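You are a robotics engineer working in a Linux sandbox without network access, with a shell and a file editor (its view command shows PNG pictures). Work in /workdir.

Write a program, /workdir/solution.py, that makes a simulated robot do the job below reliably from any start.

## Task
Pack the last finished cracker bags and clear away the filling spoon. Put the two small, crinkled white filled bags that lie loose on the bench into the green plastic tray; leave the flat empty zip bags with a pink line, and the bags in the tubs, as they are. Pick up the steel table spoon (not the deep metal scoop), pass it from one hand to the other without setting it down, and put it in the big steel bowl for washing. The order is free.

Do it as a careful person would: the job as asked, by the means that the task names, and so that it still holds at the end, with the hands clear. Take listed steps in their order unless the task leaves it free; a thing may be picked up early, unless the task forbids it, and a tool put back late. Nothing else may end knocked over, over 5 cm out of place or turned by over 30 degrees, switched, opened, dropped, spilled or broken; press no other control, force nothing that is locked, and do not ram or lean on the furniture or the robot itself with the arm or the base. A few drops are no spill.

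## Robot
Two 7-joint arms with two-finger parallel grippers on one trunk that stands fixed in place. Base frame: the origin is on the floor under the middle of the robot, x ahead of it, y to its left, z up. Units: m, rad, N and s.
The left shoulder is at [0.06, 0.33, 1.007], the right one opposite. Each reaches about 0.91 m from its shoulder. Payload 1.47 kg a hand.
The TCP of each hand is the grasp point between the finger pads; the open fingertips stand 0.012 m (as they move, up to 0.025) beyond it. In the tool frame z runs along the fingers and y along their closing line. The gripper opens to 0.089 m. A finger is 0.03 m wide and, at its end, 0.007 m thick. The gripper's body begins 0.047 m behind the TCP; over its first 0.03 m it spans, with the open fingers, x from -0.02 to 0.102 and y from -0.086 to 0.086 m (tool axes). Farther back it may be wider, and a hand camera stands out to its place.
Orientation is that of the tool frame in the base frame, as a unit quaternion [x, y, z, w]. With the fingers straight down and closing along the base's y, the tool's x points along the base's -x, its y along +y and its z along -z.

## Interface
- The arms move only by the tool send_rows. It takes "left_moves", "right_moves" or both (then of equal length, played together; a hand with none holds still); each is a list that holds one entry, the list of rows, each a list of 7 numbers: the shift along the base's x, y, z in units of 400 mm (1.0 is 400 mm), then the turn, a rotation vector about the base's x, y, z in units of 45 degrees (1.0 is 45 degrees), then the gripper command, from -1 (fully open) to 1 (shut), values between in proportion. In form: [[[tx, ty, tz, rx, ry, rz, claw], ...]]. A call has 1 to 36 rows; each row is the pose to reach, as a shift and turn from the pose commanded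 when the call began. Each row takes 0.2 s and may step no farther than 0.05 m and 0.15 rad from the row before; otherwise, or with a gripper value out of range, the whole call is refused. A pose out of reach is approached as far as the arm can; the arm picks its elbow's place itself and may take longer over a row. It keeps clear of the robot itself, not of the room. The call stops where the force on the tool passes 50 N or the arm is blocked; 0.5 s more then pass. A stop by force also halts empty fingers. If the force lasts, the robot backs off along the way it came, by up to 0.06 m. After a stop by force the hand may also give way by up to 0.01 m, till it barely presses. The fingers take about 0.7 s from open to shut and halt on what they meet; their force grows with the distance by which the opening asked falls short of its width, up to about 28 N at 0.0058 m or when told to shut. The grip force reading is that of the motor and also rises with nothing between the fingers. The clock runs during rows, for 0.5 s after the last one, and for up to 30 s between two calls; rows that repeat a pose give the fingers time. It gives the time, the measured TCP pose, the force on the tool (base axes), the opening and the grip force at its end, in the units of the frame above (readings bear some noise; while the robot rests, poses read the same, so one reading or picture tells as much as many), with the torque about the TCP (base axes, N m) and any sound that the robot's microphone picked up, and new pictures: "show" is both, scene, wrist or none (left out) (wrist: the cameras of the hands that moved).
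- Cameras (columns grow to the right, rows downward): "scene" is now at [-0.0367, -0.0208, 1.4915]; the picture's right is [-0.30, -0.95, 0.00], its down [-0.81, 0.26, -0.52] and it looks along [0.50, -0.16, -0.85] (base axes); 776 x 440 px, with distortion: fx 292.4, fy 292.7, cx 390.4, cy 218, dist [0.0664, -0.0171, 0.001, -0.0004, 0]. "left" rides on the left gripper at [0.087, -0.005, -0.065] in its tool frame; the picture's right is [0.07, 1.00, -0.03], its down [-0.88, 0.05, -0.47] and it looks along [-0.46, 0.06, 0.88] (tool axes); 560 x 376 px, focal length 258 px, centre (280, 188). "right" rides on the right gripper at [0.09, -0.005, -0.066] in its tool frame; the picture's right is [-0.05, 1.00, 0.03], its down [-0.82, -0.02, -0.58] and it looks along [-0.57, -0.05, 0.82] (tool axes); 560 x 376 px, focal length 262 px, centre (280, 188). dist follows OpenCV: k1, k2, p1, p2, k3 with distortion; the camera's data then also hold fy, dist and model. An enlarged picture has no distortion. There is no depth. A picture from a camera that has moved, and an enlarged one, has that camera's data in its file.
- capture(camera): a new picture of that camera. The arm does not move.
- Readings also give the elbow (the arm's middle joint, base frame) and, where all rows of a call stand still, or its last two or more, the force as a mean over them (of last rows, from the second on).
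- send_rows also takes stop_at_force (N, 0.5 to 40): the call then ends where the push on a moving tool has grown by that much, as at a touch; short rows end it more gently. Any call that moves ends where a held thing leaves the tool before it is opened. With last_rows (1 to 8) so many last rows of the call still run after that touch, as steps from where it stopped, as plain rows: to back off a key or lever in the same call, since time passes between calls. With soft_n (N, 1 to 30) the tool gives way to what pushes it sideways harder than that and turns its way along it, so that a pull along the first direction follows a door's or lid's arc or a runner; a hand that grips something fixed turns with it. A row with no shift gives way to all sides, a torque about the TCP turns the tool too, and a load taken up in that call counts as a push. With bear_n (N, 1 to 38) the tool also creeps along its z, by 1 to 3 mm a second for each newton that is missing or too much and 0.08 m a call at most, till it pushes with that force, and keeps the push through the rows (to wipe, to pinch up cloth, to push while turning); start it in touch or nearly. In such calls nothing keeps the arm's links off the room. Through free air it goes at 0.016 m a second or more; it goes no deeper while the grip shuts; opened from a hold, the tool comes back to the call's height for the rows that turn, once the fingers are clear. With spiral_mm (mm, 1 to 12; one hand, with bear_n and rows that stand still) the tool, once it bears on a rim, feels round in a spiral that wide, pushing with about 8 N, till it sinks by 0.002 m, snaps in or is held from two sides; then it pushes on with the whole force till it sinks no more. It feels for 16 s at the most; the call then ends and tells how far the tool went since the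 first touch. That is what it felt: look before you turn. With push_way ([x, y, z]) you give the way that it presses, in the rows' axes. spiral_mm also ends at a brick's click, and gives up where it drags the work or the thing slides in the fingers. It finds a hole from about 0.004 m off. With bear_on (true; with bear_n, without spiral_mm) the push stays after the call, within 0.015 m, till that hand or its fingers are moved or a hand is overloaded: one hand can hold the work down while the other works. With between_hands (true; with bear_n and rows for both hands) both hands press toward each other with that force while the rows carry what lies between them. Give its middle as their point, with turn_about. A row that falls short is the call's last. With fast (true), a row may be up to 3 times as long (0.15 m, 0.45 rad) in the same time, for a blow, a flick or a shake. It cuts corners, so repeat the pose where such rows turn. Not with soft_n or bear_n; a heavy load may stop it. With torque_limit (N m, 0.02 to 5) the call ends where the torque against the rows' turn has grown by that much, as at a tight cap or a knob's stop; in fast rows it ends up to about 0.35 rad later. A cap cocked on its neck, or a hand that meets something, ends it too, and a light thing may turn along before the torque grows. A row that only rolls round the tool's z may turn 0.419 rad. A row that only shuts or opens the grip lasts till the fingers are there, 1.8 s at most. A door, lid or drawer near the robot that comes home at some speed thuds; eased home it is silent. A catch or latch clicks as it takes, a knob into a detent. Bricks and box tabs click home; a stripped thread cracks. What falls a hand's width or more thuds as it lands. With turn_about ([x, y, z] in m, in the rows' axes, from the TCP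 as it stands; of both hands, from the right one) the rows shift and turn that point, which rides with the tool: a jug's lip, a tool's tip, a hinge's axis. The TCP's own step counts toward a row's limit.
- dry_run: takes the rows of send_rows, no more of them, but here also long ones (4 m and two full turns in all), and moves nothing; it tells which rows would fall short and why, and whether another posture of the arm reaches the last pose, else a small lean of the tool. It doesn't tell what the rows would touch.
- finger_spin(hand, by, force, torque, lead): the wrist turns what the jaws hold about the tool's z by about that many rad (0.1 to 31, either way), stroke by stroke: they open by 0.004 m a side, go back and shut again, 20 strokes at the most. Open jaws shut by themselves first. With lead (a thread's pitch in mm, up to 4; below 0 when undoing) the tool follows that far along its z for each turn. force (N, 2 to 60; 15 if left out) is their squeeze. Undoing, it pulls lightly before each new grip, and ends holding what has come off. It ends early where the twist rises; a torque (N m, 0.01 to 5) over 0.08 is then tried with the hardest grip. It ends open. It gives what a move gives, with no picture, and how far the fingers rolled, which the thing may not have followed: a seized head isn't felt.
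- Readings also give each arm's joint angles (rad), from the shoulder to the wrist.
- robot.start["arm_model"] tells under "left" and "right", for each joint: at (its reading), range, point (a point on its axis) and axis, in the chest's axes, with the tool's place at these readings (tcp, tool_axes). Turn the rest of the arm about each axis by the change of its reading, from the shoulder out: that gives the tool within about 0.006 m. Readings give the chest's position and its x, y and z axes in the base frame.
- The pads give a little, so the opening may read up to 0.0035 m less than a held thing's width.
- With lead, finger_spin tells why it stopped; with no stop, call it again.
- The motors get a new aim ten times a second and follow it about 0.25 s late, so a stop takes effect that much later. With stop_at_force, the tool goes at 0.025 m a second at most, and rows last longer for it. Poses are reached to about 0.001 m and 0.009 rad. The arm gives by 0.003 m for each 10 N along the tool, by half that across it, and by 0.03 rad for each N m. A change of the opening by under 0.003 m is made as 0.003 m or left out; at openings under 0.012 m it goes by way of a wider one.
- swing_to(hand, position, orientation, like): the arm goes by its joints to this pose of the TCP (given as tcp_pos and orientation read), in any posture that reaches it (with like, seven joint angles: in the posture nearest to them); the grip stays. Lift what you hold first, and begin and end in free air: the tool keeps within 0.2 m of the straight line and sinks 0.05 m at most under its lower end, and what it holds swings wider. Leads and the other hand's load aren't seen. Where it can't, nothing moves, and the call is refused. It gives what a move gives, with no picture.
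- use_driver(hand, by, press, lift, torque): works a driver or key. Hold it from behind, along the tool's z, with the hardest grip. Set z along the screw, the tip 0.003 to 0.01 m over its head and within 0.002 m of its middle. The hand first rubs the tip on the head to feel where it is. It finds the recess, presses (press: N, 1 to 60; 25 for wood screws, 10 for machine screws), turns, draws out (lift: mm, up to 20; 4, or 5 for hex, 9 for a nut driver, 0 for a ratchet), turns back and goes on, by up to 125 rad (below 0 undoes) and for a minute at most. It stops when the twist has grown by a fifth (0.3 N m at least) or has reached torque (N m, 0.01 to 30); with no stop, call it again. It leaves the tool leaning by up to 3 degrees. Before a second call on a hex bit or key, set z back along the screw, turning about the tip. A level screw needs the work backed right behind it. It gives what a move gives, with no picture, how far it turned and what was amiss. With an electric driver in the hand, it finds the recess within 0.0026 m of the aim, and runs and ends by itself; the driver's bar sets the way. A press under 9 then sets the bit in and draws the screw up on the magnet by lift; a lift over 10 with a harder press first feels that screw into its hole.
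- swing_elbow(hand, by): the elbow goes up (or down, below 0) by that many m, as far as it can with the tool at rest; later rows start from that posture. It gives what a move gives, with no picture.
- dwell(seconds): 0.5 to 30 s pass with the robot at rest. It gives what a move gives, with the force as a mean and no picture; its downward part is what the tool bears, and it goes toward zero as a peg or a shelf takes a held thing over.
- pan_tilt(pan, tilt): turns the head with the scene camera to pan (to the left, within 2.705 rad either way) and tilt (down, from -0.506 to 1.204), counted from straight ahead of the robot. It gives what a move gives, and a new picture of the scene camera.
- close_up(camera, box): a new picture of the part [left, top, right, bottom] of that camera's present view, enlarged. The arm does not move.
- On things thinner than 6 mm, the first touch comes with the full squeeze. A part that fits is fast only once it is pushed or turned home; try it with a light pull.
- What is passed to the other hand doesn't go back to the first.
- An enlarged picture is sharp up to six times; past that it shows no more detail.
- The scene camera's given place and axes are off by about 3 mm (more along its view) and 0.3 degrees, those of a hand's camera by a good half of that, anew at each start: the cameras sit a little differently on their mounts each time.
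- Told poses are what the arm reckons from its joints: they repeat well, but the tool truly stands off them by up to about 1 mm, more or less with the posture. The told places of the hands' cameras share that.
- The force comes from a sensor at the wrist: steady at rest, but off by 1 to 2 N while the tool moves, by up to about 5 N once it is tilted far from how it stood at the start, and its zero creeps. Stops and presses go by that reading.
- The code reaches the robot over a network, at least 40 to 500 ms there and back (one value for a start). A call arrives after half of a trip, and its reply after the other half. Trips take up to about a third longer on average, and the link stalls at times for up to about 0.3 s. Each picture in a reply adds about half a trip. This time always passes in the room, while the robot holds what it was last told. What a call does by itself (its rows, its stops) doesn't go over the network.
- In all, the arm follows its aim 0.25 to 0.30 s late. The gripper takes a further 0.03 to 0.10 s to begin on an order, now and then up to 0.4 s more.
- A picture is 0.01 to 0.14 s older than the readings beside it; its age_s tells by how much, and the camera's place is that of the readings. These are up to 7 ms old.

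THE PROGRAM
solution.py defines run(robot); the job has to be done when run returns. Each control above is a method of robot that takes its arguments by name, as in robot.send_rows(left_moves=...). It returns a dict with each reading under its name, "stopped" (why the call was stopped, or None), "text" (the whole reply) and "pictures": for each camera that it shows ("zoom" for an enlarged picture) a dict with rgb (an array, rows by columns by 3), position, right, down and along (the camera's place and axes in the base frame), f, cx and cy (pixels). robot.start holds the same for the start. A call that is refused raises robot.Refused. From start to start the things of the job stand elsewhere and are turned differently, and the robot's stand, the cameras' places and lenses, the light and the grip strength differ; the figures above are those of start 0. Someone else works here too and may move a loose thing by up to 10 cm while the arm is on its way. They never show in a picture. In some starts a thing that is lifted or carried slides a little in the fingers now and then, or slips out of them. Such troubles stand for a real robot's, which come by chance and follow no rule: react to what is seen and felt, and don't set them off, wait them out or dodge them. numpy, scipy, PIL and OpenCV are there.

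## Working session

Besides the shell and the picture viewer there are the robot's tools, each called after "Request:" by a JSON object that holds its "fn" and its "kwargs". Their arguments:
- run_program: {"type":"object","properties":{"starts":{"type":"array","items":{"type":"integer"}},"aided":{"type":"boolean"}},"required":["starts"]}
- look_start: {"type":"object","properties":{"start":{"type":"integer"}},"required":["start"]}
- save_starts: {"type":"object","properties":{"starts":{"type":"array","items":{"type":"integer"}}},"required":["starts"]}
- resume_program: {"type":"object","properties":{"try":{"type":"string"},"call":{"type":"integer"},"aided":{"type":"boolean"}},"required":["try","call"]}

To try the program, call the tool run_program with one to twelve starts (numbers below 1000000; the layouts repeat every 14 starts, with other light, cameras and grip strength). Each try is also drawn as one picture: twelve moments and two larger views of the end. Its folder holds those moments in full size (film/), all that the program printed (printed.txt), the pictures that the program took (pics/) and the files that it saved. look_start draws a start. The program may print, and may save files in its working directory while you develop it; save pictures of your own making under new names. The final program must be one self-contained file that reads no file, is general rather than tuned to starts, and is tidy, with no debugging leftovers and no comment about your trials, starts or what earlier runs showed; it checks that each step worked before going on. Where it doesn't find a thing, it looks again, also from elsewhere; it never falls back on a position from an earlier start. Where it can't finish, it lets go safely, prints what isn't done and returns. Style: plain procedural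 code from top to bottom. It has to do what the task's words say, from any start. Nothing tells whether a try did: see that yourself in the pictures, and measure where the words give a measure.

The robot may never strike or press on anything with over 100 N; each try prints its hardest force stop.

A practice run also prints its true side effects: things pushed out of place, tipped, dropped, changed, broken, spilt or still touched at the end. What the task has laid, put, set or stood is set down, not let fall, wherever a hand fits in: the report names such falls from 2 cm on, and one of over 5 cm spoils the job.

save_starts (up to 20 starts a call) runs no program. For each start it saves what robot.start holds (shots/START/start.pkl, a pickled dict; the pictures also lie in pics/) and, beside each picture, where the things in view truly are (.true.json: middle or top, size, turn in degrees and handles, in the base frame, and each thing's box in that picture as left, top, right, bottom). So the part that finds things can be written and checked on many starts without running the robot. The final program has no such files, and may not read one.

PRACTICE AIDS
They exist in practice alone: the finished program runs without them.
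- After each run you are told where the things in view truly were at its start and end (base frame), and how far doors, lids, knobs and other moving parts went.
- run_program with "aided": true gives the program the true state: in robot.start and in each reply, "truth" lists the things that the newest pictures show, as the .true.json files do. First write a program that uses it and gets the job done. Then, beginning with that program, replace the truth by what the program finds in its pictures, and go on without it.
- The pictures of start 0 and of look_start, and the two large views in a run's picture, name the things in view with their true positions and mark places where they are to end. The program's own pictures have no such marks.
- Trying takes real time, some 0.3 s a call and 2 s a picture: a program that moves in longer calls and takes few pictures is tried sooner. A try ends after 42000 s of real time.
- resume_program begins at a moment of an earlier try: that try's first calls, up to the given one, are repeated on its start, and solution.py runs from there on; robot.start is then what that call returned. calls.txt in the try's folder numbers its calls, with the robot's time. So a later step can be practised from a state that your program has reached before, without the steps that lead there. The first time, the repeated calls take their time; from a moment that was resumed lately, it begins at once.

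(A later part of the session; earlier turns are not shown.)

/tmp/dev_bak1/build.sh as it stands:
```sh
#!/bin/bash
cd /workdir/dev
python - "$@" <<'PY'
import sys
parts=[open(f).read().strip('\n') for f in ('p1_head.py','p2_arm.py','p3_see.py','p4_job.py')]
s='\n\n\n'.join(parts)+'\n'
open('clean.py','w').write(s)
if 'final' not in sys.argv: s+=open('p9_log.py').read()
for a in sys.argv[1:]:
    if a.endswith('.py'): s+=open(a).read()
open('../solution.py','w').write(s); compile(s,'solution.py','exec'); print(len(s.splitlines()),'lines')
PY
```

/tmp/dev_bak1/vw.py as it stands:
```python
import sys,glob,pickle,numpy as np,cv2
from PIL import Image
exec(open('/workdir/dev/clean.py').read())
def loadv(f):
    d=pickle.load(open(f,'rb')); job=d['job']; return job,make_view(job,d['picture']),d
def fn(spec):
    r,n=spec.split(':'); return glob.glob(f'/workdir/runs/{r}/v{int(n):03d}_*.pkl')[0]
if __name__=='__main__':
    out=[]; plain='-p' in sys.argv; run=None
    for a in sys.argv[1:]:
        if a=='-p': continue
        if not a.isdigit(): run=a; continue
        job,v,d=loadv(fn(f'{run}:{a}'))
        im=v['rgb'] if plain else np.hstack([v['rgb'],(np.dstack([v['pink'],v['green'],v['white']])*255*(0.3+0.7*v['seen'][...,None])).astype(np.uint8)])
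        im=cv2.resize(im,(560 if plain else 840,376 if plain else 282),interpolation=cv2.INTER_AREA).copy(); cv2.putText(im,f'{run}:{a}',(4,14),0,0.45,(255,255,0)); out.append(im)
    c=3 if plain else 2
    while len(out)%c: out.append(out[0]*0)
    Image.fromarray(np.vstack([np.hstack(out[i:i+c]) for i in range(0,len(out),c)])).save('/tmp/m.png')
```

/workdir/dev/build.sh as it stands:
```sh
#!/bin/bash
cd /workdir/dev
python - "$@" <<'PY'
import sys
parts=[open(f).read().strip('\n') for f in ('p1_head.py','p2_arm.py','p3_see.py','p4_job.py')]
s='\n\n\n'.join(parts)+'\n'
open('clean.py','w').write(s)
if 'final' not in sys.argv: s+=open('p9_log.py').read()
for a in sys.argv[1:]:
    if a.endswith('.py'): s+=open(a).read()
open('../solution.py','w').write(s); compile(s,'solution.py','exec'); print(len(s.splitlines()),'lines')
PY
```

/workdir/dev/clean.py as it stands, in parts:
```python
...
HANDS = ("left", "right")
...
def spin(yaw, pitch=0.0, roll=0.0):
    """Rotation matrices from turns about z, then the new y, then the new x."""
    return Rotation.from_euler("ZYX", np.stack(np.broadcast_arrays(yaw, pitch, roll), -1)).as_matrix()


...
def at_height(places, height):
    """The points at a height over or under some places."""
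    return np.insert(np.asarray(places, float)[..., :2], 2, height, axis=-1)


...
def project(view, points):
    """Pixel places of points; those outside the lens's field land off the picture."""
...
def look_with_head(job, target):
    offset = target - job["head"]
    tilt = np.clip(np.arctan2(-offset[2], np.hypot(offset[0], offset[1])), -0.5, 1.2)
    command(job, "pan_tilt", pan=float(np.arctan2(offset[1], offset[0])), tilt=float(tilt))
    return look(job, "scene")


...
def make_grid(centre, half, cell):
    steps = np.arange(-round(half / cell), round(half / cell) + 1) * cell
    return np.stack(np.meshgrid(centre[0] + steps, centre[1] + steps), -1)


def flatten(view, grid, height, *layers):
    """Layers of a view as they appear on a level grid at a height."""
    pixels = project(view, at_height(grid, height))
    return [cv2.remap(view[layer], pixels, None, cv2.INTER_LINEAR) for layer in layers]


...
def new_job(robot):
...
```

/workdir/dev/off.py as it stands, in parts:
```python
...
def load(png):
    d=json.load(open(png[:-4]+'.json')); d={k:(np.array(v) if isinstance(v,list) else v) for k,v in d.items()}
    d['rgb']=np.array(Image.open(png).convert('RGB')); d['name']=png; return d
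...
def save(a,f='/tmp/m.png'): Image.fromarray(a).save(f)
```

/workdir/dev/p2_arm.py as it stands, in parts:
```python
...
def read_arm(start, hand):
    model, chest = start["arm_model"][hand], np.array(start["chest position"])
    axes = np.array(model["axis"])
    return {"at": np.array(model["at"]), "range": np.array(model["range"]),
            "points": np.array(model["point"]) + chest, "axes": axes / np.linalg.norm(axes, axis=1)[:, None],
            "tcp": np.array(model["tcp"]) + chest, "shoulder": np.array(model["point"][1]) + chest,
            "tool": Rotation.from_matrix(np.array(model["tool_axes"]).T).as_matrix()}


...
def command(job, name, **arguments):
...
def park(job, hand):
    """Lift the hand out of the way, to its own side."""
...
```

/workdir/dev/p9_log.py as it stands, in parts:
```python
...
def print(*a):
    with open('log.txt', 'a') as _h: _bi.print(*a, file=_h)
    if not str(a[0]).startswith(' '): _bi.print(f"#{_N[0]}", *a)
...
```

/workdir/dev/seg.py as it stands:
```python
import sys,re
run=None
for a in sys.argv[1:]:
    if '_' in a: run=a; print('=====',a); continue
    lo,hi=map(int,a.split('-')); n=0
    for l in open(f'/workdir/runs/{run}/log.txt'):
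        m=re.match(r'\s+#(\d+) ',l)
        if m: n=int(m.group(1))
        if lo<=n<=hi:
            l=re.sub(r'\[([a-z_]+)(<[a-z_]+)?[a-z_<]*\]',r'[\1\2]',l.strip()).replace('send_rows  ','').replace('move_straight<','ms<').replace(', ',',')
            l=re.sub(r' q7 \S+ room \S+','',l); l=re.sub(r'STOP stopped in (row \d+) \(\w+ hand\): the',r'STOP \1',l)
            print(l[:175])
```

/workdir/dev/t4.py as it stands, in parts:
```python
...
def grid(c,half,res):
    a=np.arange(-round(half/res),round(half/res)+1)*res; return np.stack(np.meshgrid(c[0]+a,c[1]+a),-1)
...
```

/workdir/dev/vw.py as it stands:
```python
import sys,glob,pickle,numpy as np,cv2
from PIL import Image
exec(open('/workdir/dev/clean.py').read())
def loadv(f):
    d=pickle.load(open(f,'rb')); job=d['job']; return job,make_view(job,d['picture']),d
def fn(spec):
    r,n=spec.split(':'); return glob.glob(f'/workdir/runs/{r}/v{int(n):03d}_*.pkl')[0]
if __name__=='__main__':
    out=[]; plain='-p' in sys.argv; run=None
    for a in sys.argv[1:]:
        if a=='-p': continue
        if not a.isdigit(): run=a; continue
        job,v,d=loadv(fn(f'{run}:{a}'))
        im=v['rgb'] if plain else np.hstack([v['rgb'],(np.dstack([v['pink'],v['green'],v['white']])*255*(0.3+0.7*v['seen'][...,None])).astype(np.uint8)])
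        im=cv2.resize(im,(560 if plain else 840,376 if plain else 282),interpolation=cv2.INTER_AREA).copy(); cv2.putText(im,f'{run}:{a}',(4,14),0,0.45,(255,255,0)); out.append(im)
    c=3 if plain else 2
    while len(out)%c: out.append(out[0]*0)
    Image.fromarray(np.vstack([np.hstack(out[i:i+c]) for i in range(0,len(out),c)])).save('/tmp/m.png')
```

```bash
cd /workdir/dev && python seg.py 011_start16 76-90 011_start24 88-104 011_start25 84-102 | grep -v "find_\|capture\|fit_rim\|TRUTH mixing\|swing_to" | cut -c1-150
```

```text
===== 011_start16
#76 t=202.3 [ms<lift] R rows 6 p[0.3774,-0.0059,0.8003] w0.0076 g27.8 F[0.5,-0.3,-0.9] gap 0.088
TRUTH spoon [0.381,0.001,0.773] yaw -118.0 tilt 24
#77 t=204.7 [set_grip<hand_over] L rows 2 p[0.354,0.538,1.1269] w0.0449 g0.0 F[0.0,-0.2,0.2] gap 0.118
TRUTH spoon [0.381,0.001,0.772] yaw -118.0 tilt 24
plan_handover (0.6s): (856,np.float64(1.69))
#78 t=208.5 [travel<hand_over] R rows 12 p[0.5377,-0.1795,0.8071] w0.0076 g27.8 F[0.2,-0.2,-0.9] gap 0.094
TRUTH spoon [0.538,-0.165,0.782] yaw -90.0 tilt 36
TRUTH spoon [0.538,-0.165,0.781] yaw -90.0 tilt 36
fit_spoon_in_fingers (0.2s): (0.59,'sag',30,'pinch',[-0.0,0.0,0.02])
plan_handover (0.6s): (917,np.float64(2.35))
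#80 t=213.2 [travel<hand_over] R rows 12 p[0.5379,-0.1396,0.8157] w0.0076 g27.8 F[0.8,-0.3,-1.3] gap 0.102
TRUTH spoon [0.539,-0.141,0.786] yaw -50.0 tilt 4
fit_spoon_in_fingers (0.2s): (0.59,'sag',27,'pinch',[0.002,0.0,0.02])
#82 t=219.1 [travel<hand_over] L rows 20 p[0.4716,-0.0596,0.8483] w0.0449 g0.1 F[0.2,0.0,0.4] gap 0.030
#83 t=222.5 [hand_over<clear_spoon] L rows 14 p[0.4952,-0.0909,0.8099] w0.0449 g0.1 F[0.1,0.1,0.2] gap 0.004 STOP row 13 force on the tool changed by 
TRUTH spoon [0.54,-0.145,0.784] yaw -50.0 tilt 4
Trouble: the left hand met something on its way to the handle.
#84 t=224.6 [recover] L rows 6 p[0.4622,-0.0504,0.8569] w0.0449 g0.1 F[0.4,-0.1,0.3] gap 0.045
#85 t=232.4 [travel<put_back] R rows 34 p[0.5348,-0.1373,0.8348] w0.0076 g27.8 F[0.5,-0.3,-1.5] gap 0.026
TRUTH spoon [0.534,-0.132,0.806] yaw 100.0 tilt 3
#87 t=241.2 [touch<lower_spoon] R rows 36 p[0.5353,-0.1369,0.752] w0.0076 g27.7 F[0.6,-0.7,-0.3] gap 0.024 STOP row 30 force on the tool changed by as
TRUTH spoon [0.534,-0.132,0.723] yaw 100.0 tilt 2
#88 t=242.6 [set_grip<let_go] R rows 2 p[0.5353,-0.1369,0.752] w0.0375 g0.1 F[0.4,-0.6,-0.8] gap 0.024
#89 t=244.4 [ms<lift] R rows 5 p[0.5351,-0.1374,0.8019] w0.0375 g0.1 F[0.2,-0.8,-1.0] gap 0.047
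#90 t=249.8 [travel<park] L rows 20 p[0.3548,0.5368,1.1271] w0.0449 g0.1 F[0.1,-0.5,0.2] gap 0.120
===== 011_start24
#88 t=224.4 [set_grip<pick_bowl] L rows 2 p[0.3767,0.8832,0.8247] w0.0159 g22.5 F[0.2,-0.1,0.5] gap -0.001
TRUTH steel mixing bowl [0.44,0.983,0.793] yaw -28.0 tilt 1
#89 t=226.5 [ms<lift] L rows 3 p[0.3764,0.8837,0.8553] w0.0171 g22.2 F[0.4,0.0,-3.0] gap 0.077
TRUTH steel mixing bowl [0.433,0.978,0.805] yaw -28.0 tilt 11
#90 t=229.5 [ms<bring_bowl_and_lay_in] L rows 12 p[0.3031,0.9779,0.9235] w0.0171 g21.7 F[0.3,0.0,-3.2] gap 0.187
TRUTH steel mixing bowl [0.36,1.073,0.874] yaw -28.0 tilt 11
#91 t=238.1 [bring_bowl_and_lay_in<clear_spoon] L rows 36 p[0.2689,0.5267,0.9241] w0.0171 g21.5 F[-0.4,0.7,-3.0] gap 0.042
TRUTH steel mixing bowl [0.359,0.475,0.863] yaw -117.0 tilt 17
#92 t=241.8 [bring_bowl_and_lay_in<clear_spoon] L rows 14 p[0.3733,0.3633,0.9237] w0.0171 g21.8 F[-0.2,0.2,-3.3] gap 0.055
TRUTH steel mixing bowl [0.428,0.268,0.874] yaw -148.0 tilt 11
#93 t=249.5 [travel<lay_in_bowl] R rows 32 p[0.4636,0.2075,1.0705] w0.0117 g21.5 F[-0.3,0.2,-0.7] gap 0.008
TRUTH spoon [0.438,0.251,1.051] yaw 120.0 tilt 15
#95 t=252.0 [ms<lay_in_bowl] R rows 7 p[0.4648,0.2048,0.99] w0.0117 g22.4 F[1.2,-2.3,0.0] gap 0.006
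TRUTH spoon [0.439,0.249,0.987] yaw 120.0 tilt 2
TRUTH steel mixing bowl [0.427,0.268,0.874] yaw -148.0 tilt 11
#96 t=260.3 [touch<lower_spoon] R rows 36 p[0.4634,0.2076,0.8848] w0.0117 g22.4 F[-1.3,1.2,-0.1] gap 0.003 STOP row 36 force on the tool changed by as
TRUTH spoon [0.439,0.249,0.896] yaw 120.0 tilt 13
TRUTH steel mixing bowl [0.428,0.268,0.872] yaw -148.0 tilt 12
#97 t=261.6 [set_grip<let_go] R rows 2 p[0.4636,0.2074,0.8847] w0.03 g0.1 F[-0.4,-0.4,-0.2] gap 0.002
TRUTH spoon [0.436,0.247,0.852] yaw 117.0 tilt 21
TRUTH steel mixing bowl [0.427,0.269,0.871] yaw -148.0 tilt 13
#98 t=265.4 [lay_in_bowl<bring_bowl_and_lay_in] R rows 16 p[0.4634,0.2075,1.0693] w0.03 g0.1 F[-0.2,-0.2,-0.2] gap 0.104
new_edges_in_bowl (0.0s): 0.0015
#100 t=270.9 [travel<park] R rows 22 p[0.3551,-0.5374,1.1283] w0.03 g0.1 F[-0.1,-0.2,-0.7] gap 0.121
#101 t=278.9 [bring_bowl_and_lay_in<clear_spoon] L rows 36 p[0.2296,0.7984,0.9235] w0.0183 g21.1 F[0.0,-0.3,-3.5] gap 0.186
TRUTH spoon [0.342,0.847,0.836] yaw -159.0 tilt 21
TRUTH steel mixing bowl [0.321,0.842,0.858] yaw -63.0 tilt 20
#102 t=282.4 [bring_bowl_and_lay_in<clear_spoon] L rows 14 p[0.3039,0.9778,0.9237] w0.0183 g20.6 F[0.7,-0.1,-3.8] gap 0.186
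TRUTH spoon [0.374,1.09,0.852] yaw -124.0 tilt 25
TRUTH steel mixing bowl [0.358,1.072,0.871] yaw -28.0 tilt 12
#103 t=285.5 [ms<bring_bowl_and_lay_in] L rows 12 p[0.3756,0.8825,0.8541] w0.0183 g21.1 F[0.1,0.1,-3.5] gap 0.076
TRUTH spoon [0.447,0.993,0.781] yaw -124.0 tilt 24
TRUTH steel mixing bowl [0.43,0.975,0.8] yaw -28.0 tilt 13
#104 t=289.1 [touch<bring_bowl_and_lay_in] L rows 17 p[0.3758,0.8824,0.8181] w0.0156 g21.3 F[-0.1,-0.6,-1.3] gap 0.078 STOP row 15 force on the tool c
TRUTH spoon [0.459,1.003,0.779] yaw -124.0 tilt 30
===== 011_start25
#84 t=213.2 [set_grip<pick_bowl] L rows 2 p[0.4325,0.777,0.8251] w0.016 g20.3 F[0.2,0.0,0.5] gap 0.001
TRUTH steel mixing bowl [0.549,0.803,0.793] yaw -54.0 tilt 1
#85 t=214.6 [ms<lift] L rows 3 p[0.432,0.7768,0.8558] w0.0172 g20.9 F[0.2,0.1,-3.2] gap 0.120
TRUTH steel mixing bowl [0.54,0.803,0.807] yaw -54.0 tilt 10
#86 t=217.8 [ms<bring_bowl_and_lay_in] L rows 12 p[0.356,0.8692,0.9251] w0.0172 g21.0 F[0.2,0.2,-3.1] gap 0.189
TRUTH spoon [0.331,-0.496,1.093] yaw 121.0 tilt 30
TRUTH steel mixing bowl [0.464,0.896,0.877] yaw -54.0 tilt 10
#87 t=226.6 [bring_bowl_and_lay_in<clear_spoon] L rows 36 p[0.3265,0.5186,0.924] w0.0177 g20.9 F[0.5,-0.3,-3.6] gap 0.120
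TRUTH steel mixing bowl [0.349,0.413,0.87] yaw -146.0 tilt 13
#88 t=228.7 [bring_bowl_and_lay_in<clear_spoon] L rows 7 p[0.3456,0.423,0.9253] w0.0177 g21.1 F[0.1,-0.2,-3.8] gap 0.093
TRUTH steel mixing bowl [0.343,0.312,0.877] yaw -159.0 tilt 10
#89 t=236.6 [travel<lay_in_bowl] R rows 33 p[0.3558,0.2483,1.0822] w0.0116 g21.4 F[0.5,-0.3,-0.4] gap 0.007
TRUTH spoon [0.346,0.3,1.058] yaw 101.0 tilt 20
TRUTH spoon [0.346,0.301,1.057] yaw 101.0 tilt 20
TRUTH steel mixing bowl [0.344,0.312,0.876] yaw -159.0 tilt 10
#91 t=239.0 [ms<lay_in_bowl] R rows 7 p[0.3544,0.2482,1.0024] w0.0116 g20.8 F[-1.1,-3.0,1.0] gap 0.008
TRUTH spoon [0.343,0.301,0.993] yaw 102.0 tilt 5
TRUTH steel mixing bowl [0.344,0.313,0.877] yaw -159.0 tilt 10
#92 t=241.4 [touch<lower_spoon] R rows 36 p[0.3548,0.2483,0.9817] w0.0116 g20.6 F[-0.2,-1.3,-0.5] gap 0.014 STOP row 9 force on the tool changed by as
TRUTH spoon [0.344,0.3,0.981] yaw 101.0 tilt 5
TRUTH steel mixing bowl [0.344,0.312,0.877] yaw -159.0 tilt 10
#93 t=243.9 [lower_spoon<lay_in_bowl] R rows 19 p[0.3547,0.2547,0.9832] w0.0116 g21.0 F[0.4,-0.1,-0.6] gap 0.010 STOP row 3 force on the tool changed 
TRUTH spoon [0.345,0.306,0.986] yaw 100.0 tilt 8
TRUTH steel mixing bowl [0.343,0.313,0.877] yaw -159.0 tilt 10
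#94 t=245.2 [set_grip<let_go] R rows 2 p[0.355,0.2547,0.9832] w0.0304 g0.1 F[0.4,0.0,-0.1] gap 0.009
TRUTH spoon [0.339,0.289,0.85] yaw 107.0 tilt 22
TRUTH steel mixing bowl [0.344,0.319,0.869] yaw -159.0 tilt 15
#95 t=247.7 [lay_in_bowl<bring_bowl_and_lay_in] R rows 9 p[0.3548,0.2478,1.0818] w0.0304 g0.1 F[0.4,0.0,-0.4] gap 0.117
TRUTH spoon [0.339,0.29,0.85] yaw 107.0 tilt 21
TRUTH spoon [0.339,0.289,0.85] yaw 107.0 tilt 21
new_edges_in_bowl (0.0s): 0.00161
#97 t=253.4 [travel<park] R rows 23 p[0.355,-0.5368,1.128] w0.0304 g0.0 F[0.7,0.1,-0.1] gap 0.146
TRUTH spoon [0.339,0.29,0.85] yaw 108.0 tilt 20
#98 t=261.3 [bring_bowl_and_lay_in<clear_spoon] L rows 36 p[0.3208,0.8337,0.9246] w0.0189 g19.6 F[0.0,-0.1,-3.8] gap 0.191
TRUTH spoon [0.448,0.814,0.838] yaw -170.0 tilt 17
TRUTH steel mixing bowl [0.42,0.821,0.86] yaw -77.0 tilt 20
#99 t=263.4 [bring_bowl_and_lay_in<clear_spoon] L rows 7 p[0.3557,0.869,0.9254] w0.0189 g19.9 F[-0.2,0.2,-3.6] gap 0.191
TRUTH spoon [0.487,0.898,0.849] yaw -147.0 tilt 19
TRUTH steel mixing bowl [0.457,0.895,0.868] yaw -54.0 tilt 15
#100 t=266.6 [ms<bring_bowl_and_lay_in] L rows 12 p[0.4321,0.7765,0.8557] w0.0184 g19.8 F[0.0,0.2,-2.2] gap 0.120
TRUTH spoon [0.565,0.807,0.783] yaw -147.0 tilt 20
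TRUTH steel mixing bowl [0.535,0.803,0.801] yaw -54.0 tilt 14
#101 t=270.5 [touch<bring_bowl_and_lay_in] L rows 17 p[0.4328,0.7775,0.816] w0.0148 g20.4 F[0.1,1.1,0.1] gap 0.081 STOP row 16 force on the tool chang
TRUTH spoon [0.582,0.806,0.781] yaw -144.0 tilt 33
#102 t=272.1 [set_grip<bring_bowl_and_lay_in] L rows 2 p[0.4329,0.7775,0.816] w0.0503 g0.1 F[0.2,0.3,0.4] gap 0.077
```

View /workdir/runs/011_start25/film.png

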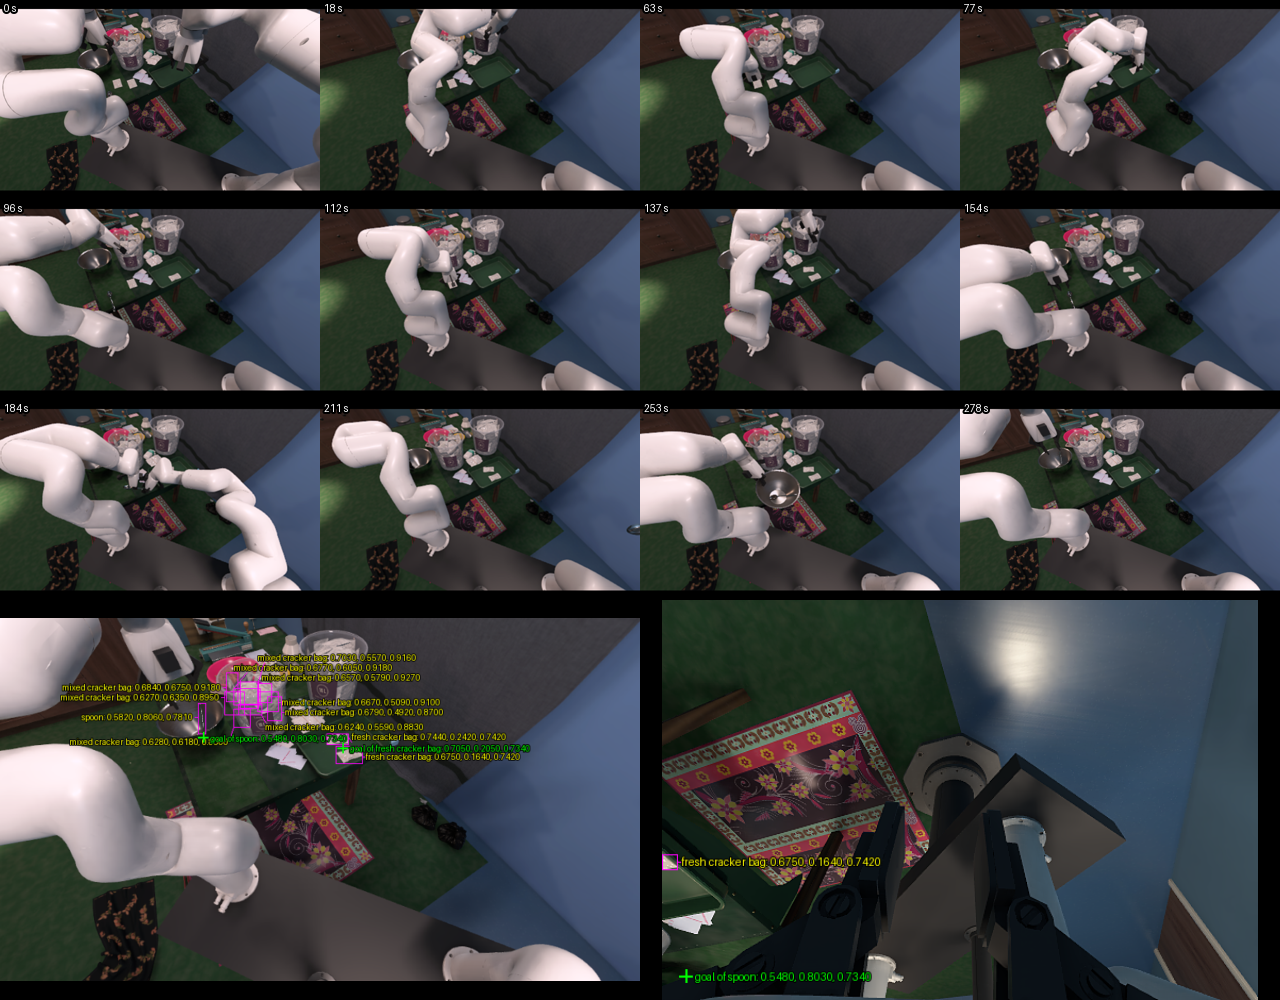

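```bash
cd /workdir && grep -l wad -r shots/*/pics/*.true.json start0 2>/dev/null | head -3; python - <<'E'
import json,glob,collections
c=collections.Counter()
for f in glob.glob('/workdir/shots/*/**/*.true.json',recursive=True):
    d=json.load(open(f)); d=d if isinstance(d,list) else d.get('things',d.get('truth'))
    for t in d: c[t['name']]+=1
print(c)
E
ls runs/011_start25 runs/011_start25/film | tr '\n' ' '; cd dev; python seg.py 011_start25 1-62 | grep -v "find_[bt]\|capture\|fit_rim\|TRUTH [ms]\|swing_to\|lowest" | cut -c1-120 | sed 's/ g[0-9.]* / /'
```

```text
Counter({'mixed cracker bag': 795, 'fresh cracker bag': 204, 'green tray': 102, 'spoon': 99, 'mixing bowl': 84, 'steel mixing bowl': 39, 'empty zip bag': 21})
runs/011_start25: calls.txt film film.png log.txt pics printed.txt solution.py v000_left.pkl v000_right.pkl v000_scene.pkl v004_left.pkl v006_left.pkl v008_left.pkl v011_left.pkl v013_left.pkl v017_left.pkl v020_left.pkl v022_left.pkl v030_left.pkl v033_left.pkl v036_left.pkl v038_left.pkl v042_left.pkl v045_left.pkl v047_left.pkl v055_left.pkl v057_left.pkl v060_left.pkl v062_left.pkl v067_left.pkl v071_left.pkl v081_left.pkl v090_right.pkl v096_right.pkl  runs/011_start25/film: 00_0s.png 01_18s.png 02_63s.png 03_77s.png 04_96s.png 05_112s.png 06_137s.png 07_154s.png 08_184s.png 09_211s.png 10_253s.png 11_278s.png ===== 011_start25
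#1 t=11.7 [travel<park] R rows 30 p[0.3552,-0.5366,1.1273] w0.0887 F[0.1,0.1,-0.2] gap 0.121
#2 t=16.1 [travel<look_from_above] L rows 18 p[0.6859,0.2206,1.0817] w0.0887 F[0.1,0.3,0.2] gap 0.197
TRUTH green tray [0.705,0.205,0.752] yaw -39.0 tilt 0
#5 t=22.5 [travel<look_from_above] L rows 17 p[0.5105,0.7867,1.0816] w0.0887 F[0.3,0.5,0.2] gap 0.129
find_loose (0.8s): ('bag',[([0.491,0.474],45,0.67)])
find_loose (0.8s): ('bag',[([0.489,0.47],45,0.97)])
find_loose (0.8s): ('bag',[])
find_loose (5.5s): ('spoon',[])
find_loose (5.7s): ('spoon',[])
find_loose (5.9s): ('spoon',[])
#7 t=48.3 [travel<look_from_above] L rows 10 p[0.4792,0.4458,1.0438] w0.0887 F[0.5,0.3,-0.4] gap 0.088
find_loose (0.4s): ('bag',[([0.444,0.578],43,0.96),([0.486,0.47],45,0.95)])
#9 t=50.3 [set_grip<pick_bag] L rows 2 p[0.4795,0.4466,1.0436] w0.084 F[0.1,0.4,-0.4] gap 0.088
#10 t=54.5 [travel<aim] L rows 17 p[0.4442,0.5787,0.8955] w0.084 F[0.0,-0.1,0.1] gap 0.054
find_loose (0.3s): ('bag',[([0.446,0.578],43,0.97),([0.487,0.47],45,0.97)])
#12 t=57.1 [travel<aim] L rows 5 p[0.4456,0.5779,0.8147] w0.084 F[0.3,0.3,0.0] gap 0.035
find_loose (0.3s): ('bag',[([0.446,0.578],43,0.97),([0.488,0.47],45,0.63)])
#14 t=59.0 [ms<feel_bench] L rows 3 p[0.4462,0.5781,0.7886] w0.084 F[0.1,0.0,0.0] gap 0.025
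#15 t=63.2 [touch<feel_bench] L rows 23 p[0.4462,0.5782,0.7442] w0.084 F[0.3,-0.2,0.5] gap 0.028 STOP row 17 force 
#16 t=64.5 [ms<feel_bench] L rows 3 p[0.4465,0.5784,0.7571] w0.084 F[-0.1,-0.2,-0.5] gap 0.029
white_in_fingers (0.0s): 1.0
#18 t=66.3 [set_grip<pick_bag] L rows 2 p[0.4457,0.578,0.7569] w0.0405 F[-0.1,-0.2,0.1] gap 0.028
TRUTH fresh cracker bag [0.445,0.578,0.742] yaw None tilt None
#19 t=68.4 [ms<lift] L rows 7 p[0.4458,0.5775,0.8373] w0.0405 F[0.1,0.1,-0.1] gap 0.050
TRUTH fresh cracker bag [0.446,0.578,0.822] yaw None tilt None
white_in_fingers (0.0s): 1.0
#21 t=73.0 [travel<look_from_above] L rows 16 p[0.7093,0.2291,0.926] w0.0405 F[0.3,-0.3,-0.1] gap 0.125
TRUTH fresh cracker bag [0.714,0.225,0.913] yaw None tilt None
TRUTH fresh cracker bag [0.714,0.224,0.913] yaw None tilt None
#23 t=77.2 [travel<place_bag] L rows 6 p[0.6737,0.1643,0.8485] w0.0405 F[0.4,0.1,-0.5] gap 0.059
TRUTH fresh cracker bag [0.673,0.164,0.833] yaw None tilt None
#24 t=78.7 [ms<place_bag] L rows 4 p[0.6748,0.1658,0.8079] w0.0405 F[0.0,-0.2,-0.1] gap 0.036
TRUTH fresh cracker bag [0.675,0.166,0.793] yaw None tilt None
#25 t=83.2 [touch<place_bag] L rows 17 p[0.6755,0.1658,0.7579] w0.0405 F[0.2,-0.2,0.6] gap 0.011 STOP row 17 force 
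TRUTH fresh cracker bag [0.675,0.166,0.744] yaw None tilt None
#26 t=84.5 [set_grip<let_go] L rows 2 p[0.6755,0.1658,0.7578] w0.0704 F[0.2,-0.1,0.4] gap 0.004
TRUTH fresh cracker bag [0.674,0.165,0.744] yaw None tilt None
#27 t=87.0 [ms<lift] L rows 9 p[0.6747,0.1658,0.8585] w0.0704 F[0.3,-0.1,-0.4] gap 0.066
TRUTH fresh cracker bag [0.675,0.164,0.742] yaw None tilt None
#28 t=88.7 [set_grip<count_packed] L rows 2 p[0.6749,0.1655,0.8583] w0.0887 F[0.2,0.0,-0.5] gap 0.069
#29 t=90.8 [travel<look_from_above] L rows 6 p[0.7221,0.2221,1.0462] w0.0887 F[0.2,-0.1,-0.3] gap 0.154
count_packed (1.7s): (1,302)
#31 t=95.7 [travel<look_from_above] L rows 11 p[0.4952,0.4928,1.0452] w0.0887 F[-0.3,-0.6,0.3] gap 0.067
find_loose (0.5s): ('bag',[([0.489,0.468],45,0.96),([0.624,0.458],157,0.53)])
#34 t=99.3 [set_grip<pick_bag] L rows 2 p[0.4953,0.4931,1.045] w0.084 F[0.0,-0.5,-0.1] gap 0.067
#35 t=103.5 [travel<aim] L rows 17 p[0.4891,0.4677,0.8968] w0.084 F[0.0,0.0,-0.1] gap 0.074
find_loose (0.4s): ('bag',[([0.486,0.468],45,0.94)])
#37 t=105.5 [travel<aim] L rows 3 p[0.4869,0.4684,0.8167] w0.084 F[0.4,0.0,-0.2] gap 0.075
find_loose (0.3s): ('bag',[([0.486,0.468],45,0.92)])
#39 t=107.5 [ms<feel_bench] L rows 3 p[0.4853,0.4677,0.7863] w0.084 F[0.1,-0.3,-0.2] gap 0.068
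#40 t=111.5 [touch<feel_bench] L rows 20 p[0.4857,0.4677,0.7441] w0.084 F[0.3,0.1,0.4] gap 0.025 STOP row 17 force 
#41 t=112.8 [ms<feel_bench] L rows 3 p[0.4857,0.4689,0.7566] w0.084 F[0.3,0.0,-0.1] gap 0.038
white_in_fingers (0.0s): 1.0
#43 t=114.6 [set_grip<pick_bag] L rows 2 p[0.4857,0.4689,0.7563] w0.0396 F[0.4,-0.1,-0.1] gap 0.028
TRUTH fresh cracker bag [0.487,0.469,0.743] yaw None tilt None
#44 t=116.7 [ms<lift] L rows 7 p[0.4848,0.4689,0.8364] w0.0396 F[0.1,-0.3,-0.7] gap 0.076
TRUTH fresh cracker bag [0.486,0.469,0.823] yaw None tilt None
TRUTH fresh cracker bag [0.486,0.469,0.824] yaw None tilt None
white_in_fingers (0.0s): 1.0
#46 t=120.2 [travel<look_from_above] L rows 12 p[0.7196,0.2226,0.9266] w0.0396 F[0.1,-0.2,-0.9] gap 0.118
TRUTH fresh cracker bag [0.723,0.217,0.914] yaw None tilt None
TRUTH fresh cracker bag [0.723,0.216,0.915] yaw None tilt None
#48 t=124.4 [travel<place_bag] L rows 6 p[0.7455,0.2415,0.8479] w0.0396 F[-0.2,-0.2,-0.4] gap 0.047
TRUTH fresh cracker bag [0.746,0.242,0.835] yaw None tilt None
#49 t=125.9 [ms<place_bag] L rows 4 p[0.7464,0.2409,0.8086] w0.0396 F[-0.2,-0.2,0.4] gap 0.019
TRUTH fresh cracker bag [0.747,0.241,0.795] yaw None tilt None
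#50 t=130.0 [touch<place_bag] L rows 17 p[0.7464,0.2412,0.758] w0.0396 F[0.2,0.1,0.3] gap 0.010
TRUTH fresh cracker bag [0.747,0.242,0.745] yaw None tilt None
#51 t=131.3 [set_grip<let_go] L rows 2 p[0.7464,0.2412,0.758] w0.0695 F[0.2,-0.5,-0.3] gap 0.004
TRUTH fresh cracker bag [0.745,0.243,0.742] yaw None tilt None
#52 t=133.8 [ms<lift] L rows 9 p[0.7466,0.2411,0.8585] w0.0695 F[0.3,0.0,-0.6] gap 0.065
TRUTH fresh cracker bag [0.744,0.242,0.742] yaw None tilt None
#53 t=135.3 [set_grip<count_packed] L rows 2 p[0.7468,0.2411,0.8587] w0.0887 F[0.2,0.2,-0.4] gap 0.070
#54 t=137.3 [travel<look_from_above] L rows 6 p[0.7389,0.2098,1.0451] w0.0887 F[0.1,-0.3,-1.5] gap 0.139
count_packed (1.8s): (2,622)
#56 t=146.0 [travel<look_from_above] L rows 25 p[0.549,0.829,1.0473] w0.0887 F[0.0,-0.1,0.2] gap 0.120
find_loose (2.0s): ('spoon',[([0.29,0.53],45,1.37)])
#58 t=150.6 [set_grip<pick_spoon] L rows 2 p[0.5491,0.8288,1.0463] w0.0399 F[-0.1,-0.3,0.2] gap 0.123
#59 t=153.8 [travel<aim] L rows 12 p[0.2954,0.5352,0.8963] w0.0399 F[0.6,-0.2,-0.6] gap 0.071
find_loose (1.3s): ('spoon',[([0.286,0.529],45,1.32)])
#61 t=156.8 [travel<aim] L rows 3 p[0.2931,0.5347,0.8172] w0.0399 F[0.0,0.1,-0.1] gap 0.070
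find_loose (1.3s): ('spoon',[([0.288,0.529],45,1.28)])
```

```bash
cd /workdir/dev && python vw.py -p 011_start25 4 30 33 55 57 90 && python - <<'E'
from PIL import Image
import glob
m=Image.open('/tmp/m.png'); fs=sorted(glob.glob('/workdir/runs/011_start25/film/*.png'))
o=Image.new('RGB',(m.width,m.height+400)); o.paste(m,(0,0))
for i,k in enumerate((0,9,11)):
    im=Image.open(fs[k]); w,h=im.size; o.paste(im.crop((int(.3*w),0,int(.7*w),int(.5*h))).resize((560,400),Image.LANCZOS),(560*i,m.height))
o.save('/tmp/m.png')
E
```

```text
(no output)
```

View /tmp/m.png

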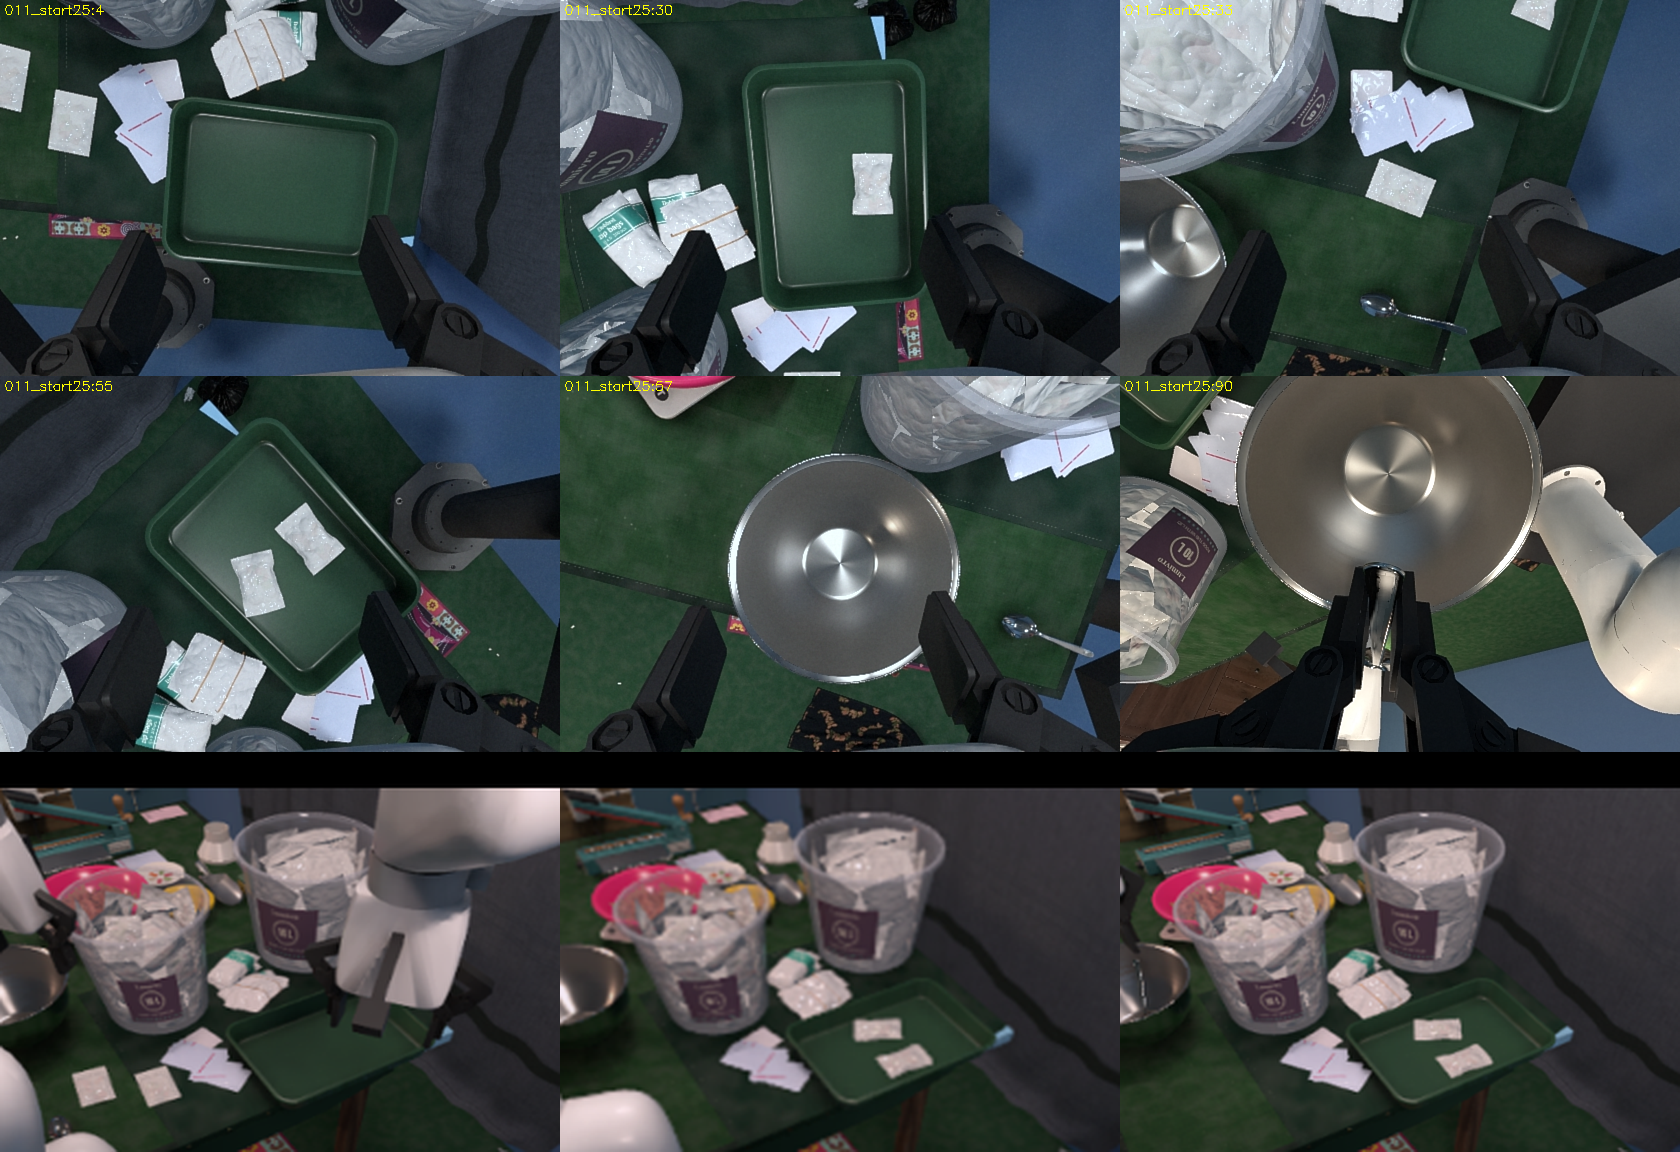

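```bash
cd /workdir/dev && cat > flat.py <<'E'
import sys
exec(open('vw.py').read().split("if __name__")[0])
out=[]
for run in sys.argv[1:]:
    fs=sorted(glob.glob(f'/workdir/runs/{run}/v*.pkl')); J=pickle.load(open(fs[-1],'rb'))['job']; T=J['tray']
    g=make_grid((-0.06,0.22),0.14,0.0014); grid=(at_height(g,0.)@spin((T['yaw']+np.pi/2)%np.pi-np.pi/2).T+T['place'])[...,:2]; row=[]
    for f in fs:
        job,v,d=loadv(f); im,seen=flatten(v,grid,J['bench']+0.025,'rgb','seen')
        if seen[50:130,60:140].mean()>0.7 and np.linalg.norm(v['position'][:2]-grid[100,100])<1.1*(v['position'][2]-J['bench'])+(0.3 if d['cam']=='scene' else 0):
            im=im[::-1].copy(); cv2.putText(im,f"{run[4:]} {f.split('/v')[-1][:3]} t{job['now']['time']:.0f}",(2,12),0,0.42,(255,255,0)); row.append(im)
    row=row[:7]+row[7:][-1:]; out.append(np.hstack(row+[row[0]*0]*(8-len(row))))
Image.fromarray(np.vstack(out)).save('/tmp/m.png')
E
python flat.py 011_start25 010_start11 011_start24 011_start14 011_start22
```

```text
(no output)
```

View /tmp/m.png

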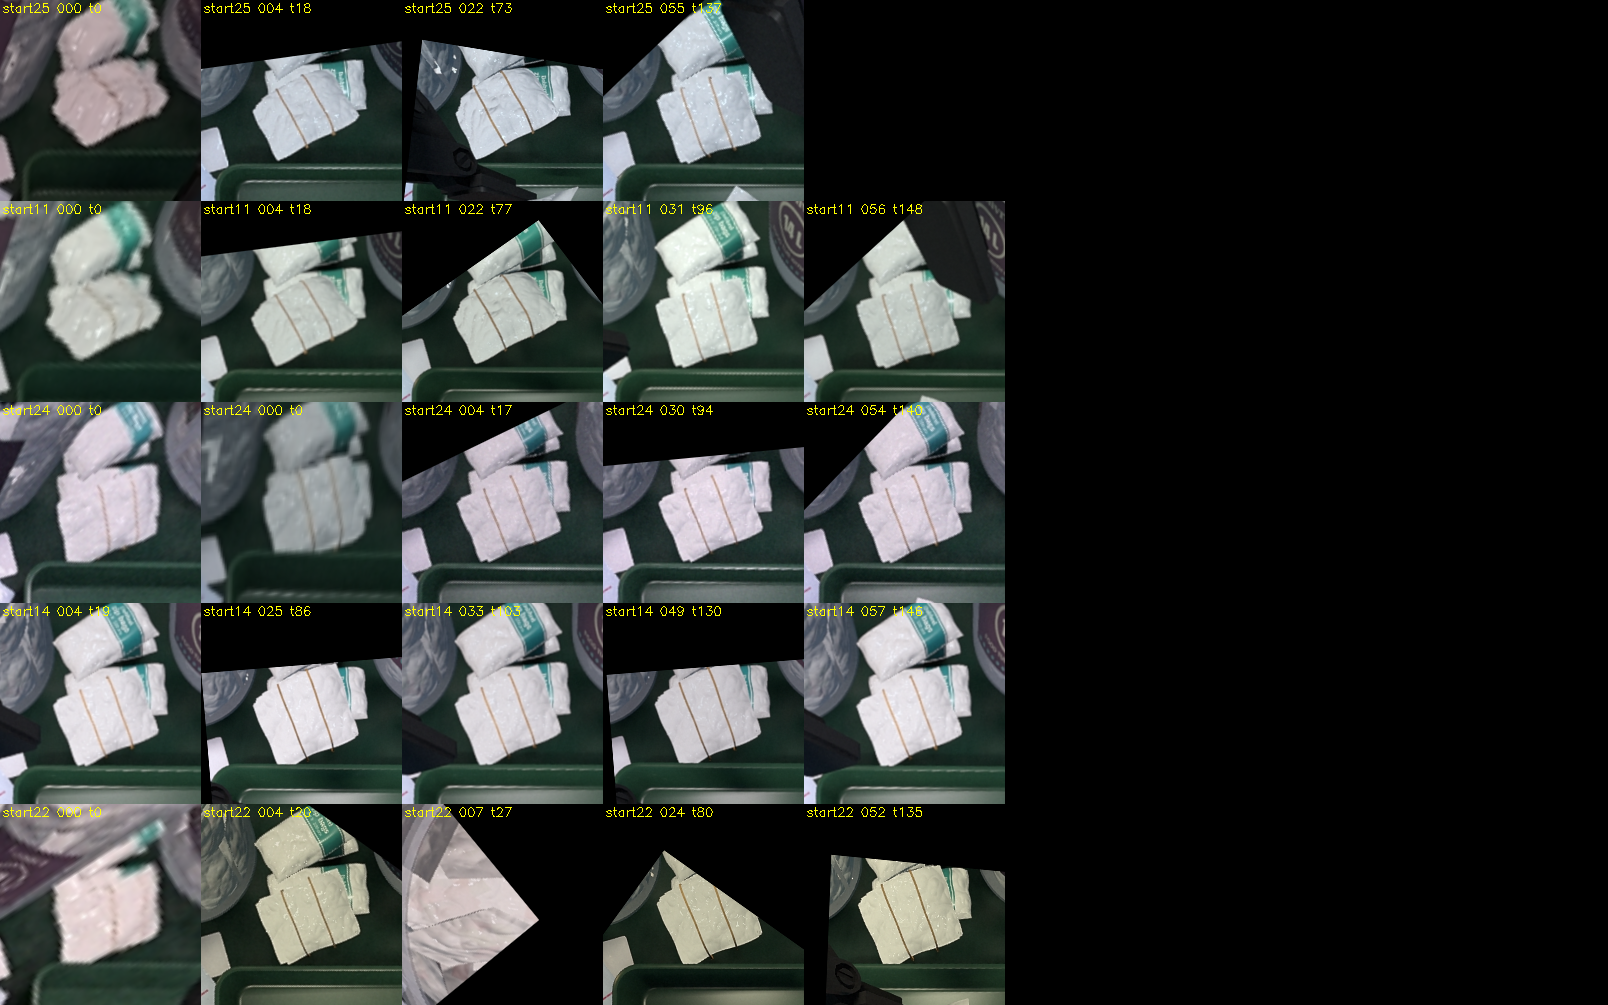

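```bash
cd /workdir/dev && cat > x_wad.py <<'E'

def run(robot):
    job = new_job(robot)
    for h in HANDS: park(job, h)
    target = np.array([0.788, 0.395, 0.75])
    v = look_with_head(job, target); c, r = project(v, target[None])[0]
    def pic(): 
        return cv2.resize(robot.close_up(camera="scene", box=[int(c - 45), int(r - 35), int(c + 45), int(r + 35)])["pictures"]["zoom"]["rgb"], (180, 140), interpolation=cv2.INTER_AREA)
    pics = []
    for i in range(11):
        p = pic(); cv2.putText(p, f"{job['now']['time']:.0f}", (2, 12), 0, 0.45, (255, 255, 0)); pics.append(p)
        command(job, "dwell", seconds=25)
    cv2.imwrite("wad.png", np.vstack([np.hstack(pics[:6]), np.hstack(pics[5:])])[..., ::-1])
E
./build.sh x_wad.py
```

```text
1409 lines
```

Request:
{"fn": "run_program", "kwargs": {"starts": [25], "aided": true}}

```text
start 25: the program ran to its end; ended at 298 s after 26 calls; force stops 0; side effects: none; picture: runs/012_start25/film.png
truly, at the start (base frame, m): fresh cracker bag middle [0.446, 0.579, 0.74], turned -47.0 degrees; green tray top [0.705, 0.205, 0.734], turned -39.0 degrees; fresh cracker bag middle [0.488, 0.469, 0.74], turned -45.0 degrees; spoon middle [0.286, 0.53, 0.738], turned 45.0 degrees; mixing bowl top [0.542, 0.804, 0.734], turned -52.0 degrees; mixed cracker bag middle [0.657, 0.579, 0.927], turned 115.0 degrees; mixed cracker bag middle [0.624, 0.559, 0.883], turned -79.0 degrees; mixed cracker bag middle [0.667, 0.509, 0.91], turned 21.0 degrees; mixed cracker bag middle [0.627, 0.635, 0.895], turned -115.0 degrees; mixed cracker bag middle [0.677, 0.605, 0.918], turned -130.0 degrees; mixed cracker bag middle [0.703, 0.557, 0.916], turned -36.0 degrees; mixed cracker bag middle [0.679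, 0.492, 0.87], turned 159.0 degrees; mixed cracker bag middle [0.689, 0.573, 0.878], turned -151.0 degrees; mixed cracker bag middle [0.628, 0.618, 0.83], turned -122.0 degrees; mixed cracker bag middle [0.672, 0.645, 0.87], turned -118.0 degrees; mixed cracker bag middle [0.724, 0.547, 0.895], turned -74.0 degrees
truly, at the end (base frame, m): fresh cracker bag middle [0.446, 0.579, 0.74], turned -47.0 degrees; green tray top [0.705, 0.205, 0.734], turned -39.0 degrees; fresh cracker bag middle [0.488, 0.469, 0.74], turned -45.0 degrees; spoon middle [0.286, 0.53, 0.738], turned 45.0 degrees; mixing bowl top [0.542, 0.804, 0.734], turned -52.0 degrees; mixed cracker bag middle [0.657, 0.579, 0.927], turned 115.0 degrees; mixed cracker bag middle [0.624, 0.559, 0.883], turned -79.0 degrees; mixed cracker bag middle [0.627, 0.635, 0.895], turned -115.0 degrees; mixed cracker bag middle [0.667, 0.509, 0.91], turned 21.0 degrees; mixed cracker bag middle [0.677, 0.605, 0.918], turned -130.0 degrees; mixed cracker bag middle [0.703, 0.557, 0.916], turned -36.0 degrees; mixed cracker bag middle [0.679, 0.492, 0.87], turned 159.0 degrees; mixed cracker bag middle [0.628, 0.618, 0.83], turned -122.0 degrees; mixed cracker bag middle [0.689, 0.573, 0.878], turned -151.0 degrees; mixed cracker bag middle [0.684, 0.675, 0.918], turned -149.0 degrees; mixed cracker bag middle [0.672, 0.645, 0.87], turned -118.0 degrees
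```

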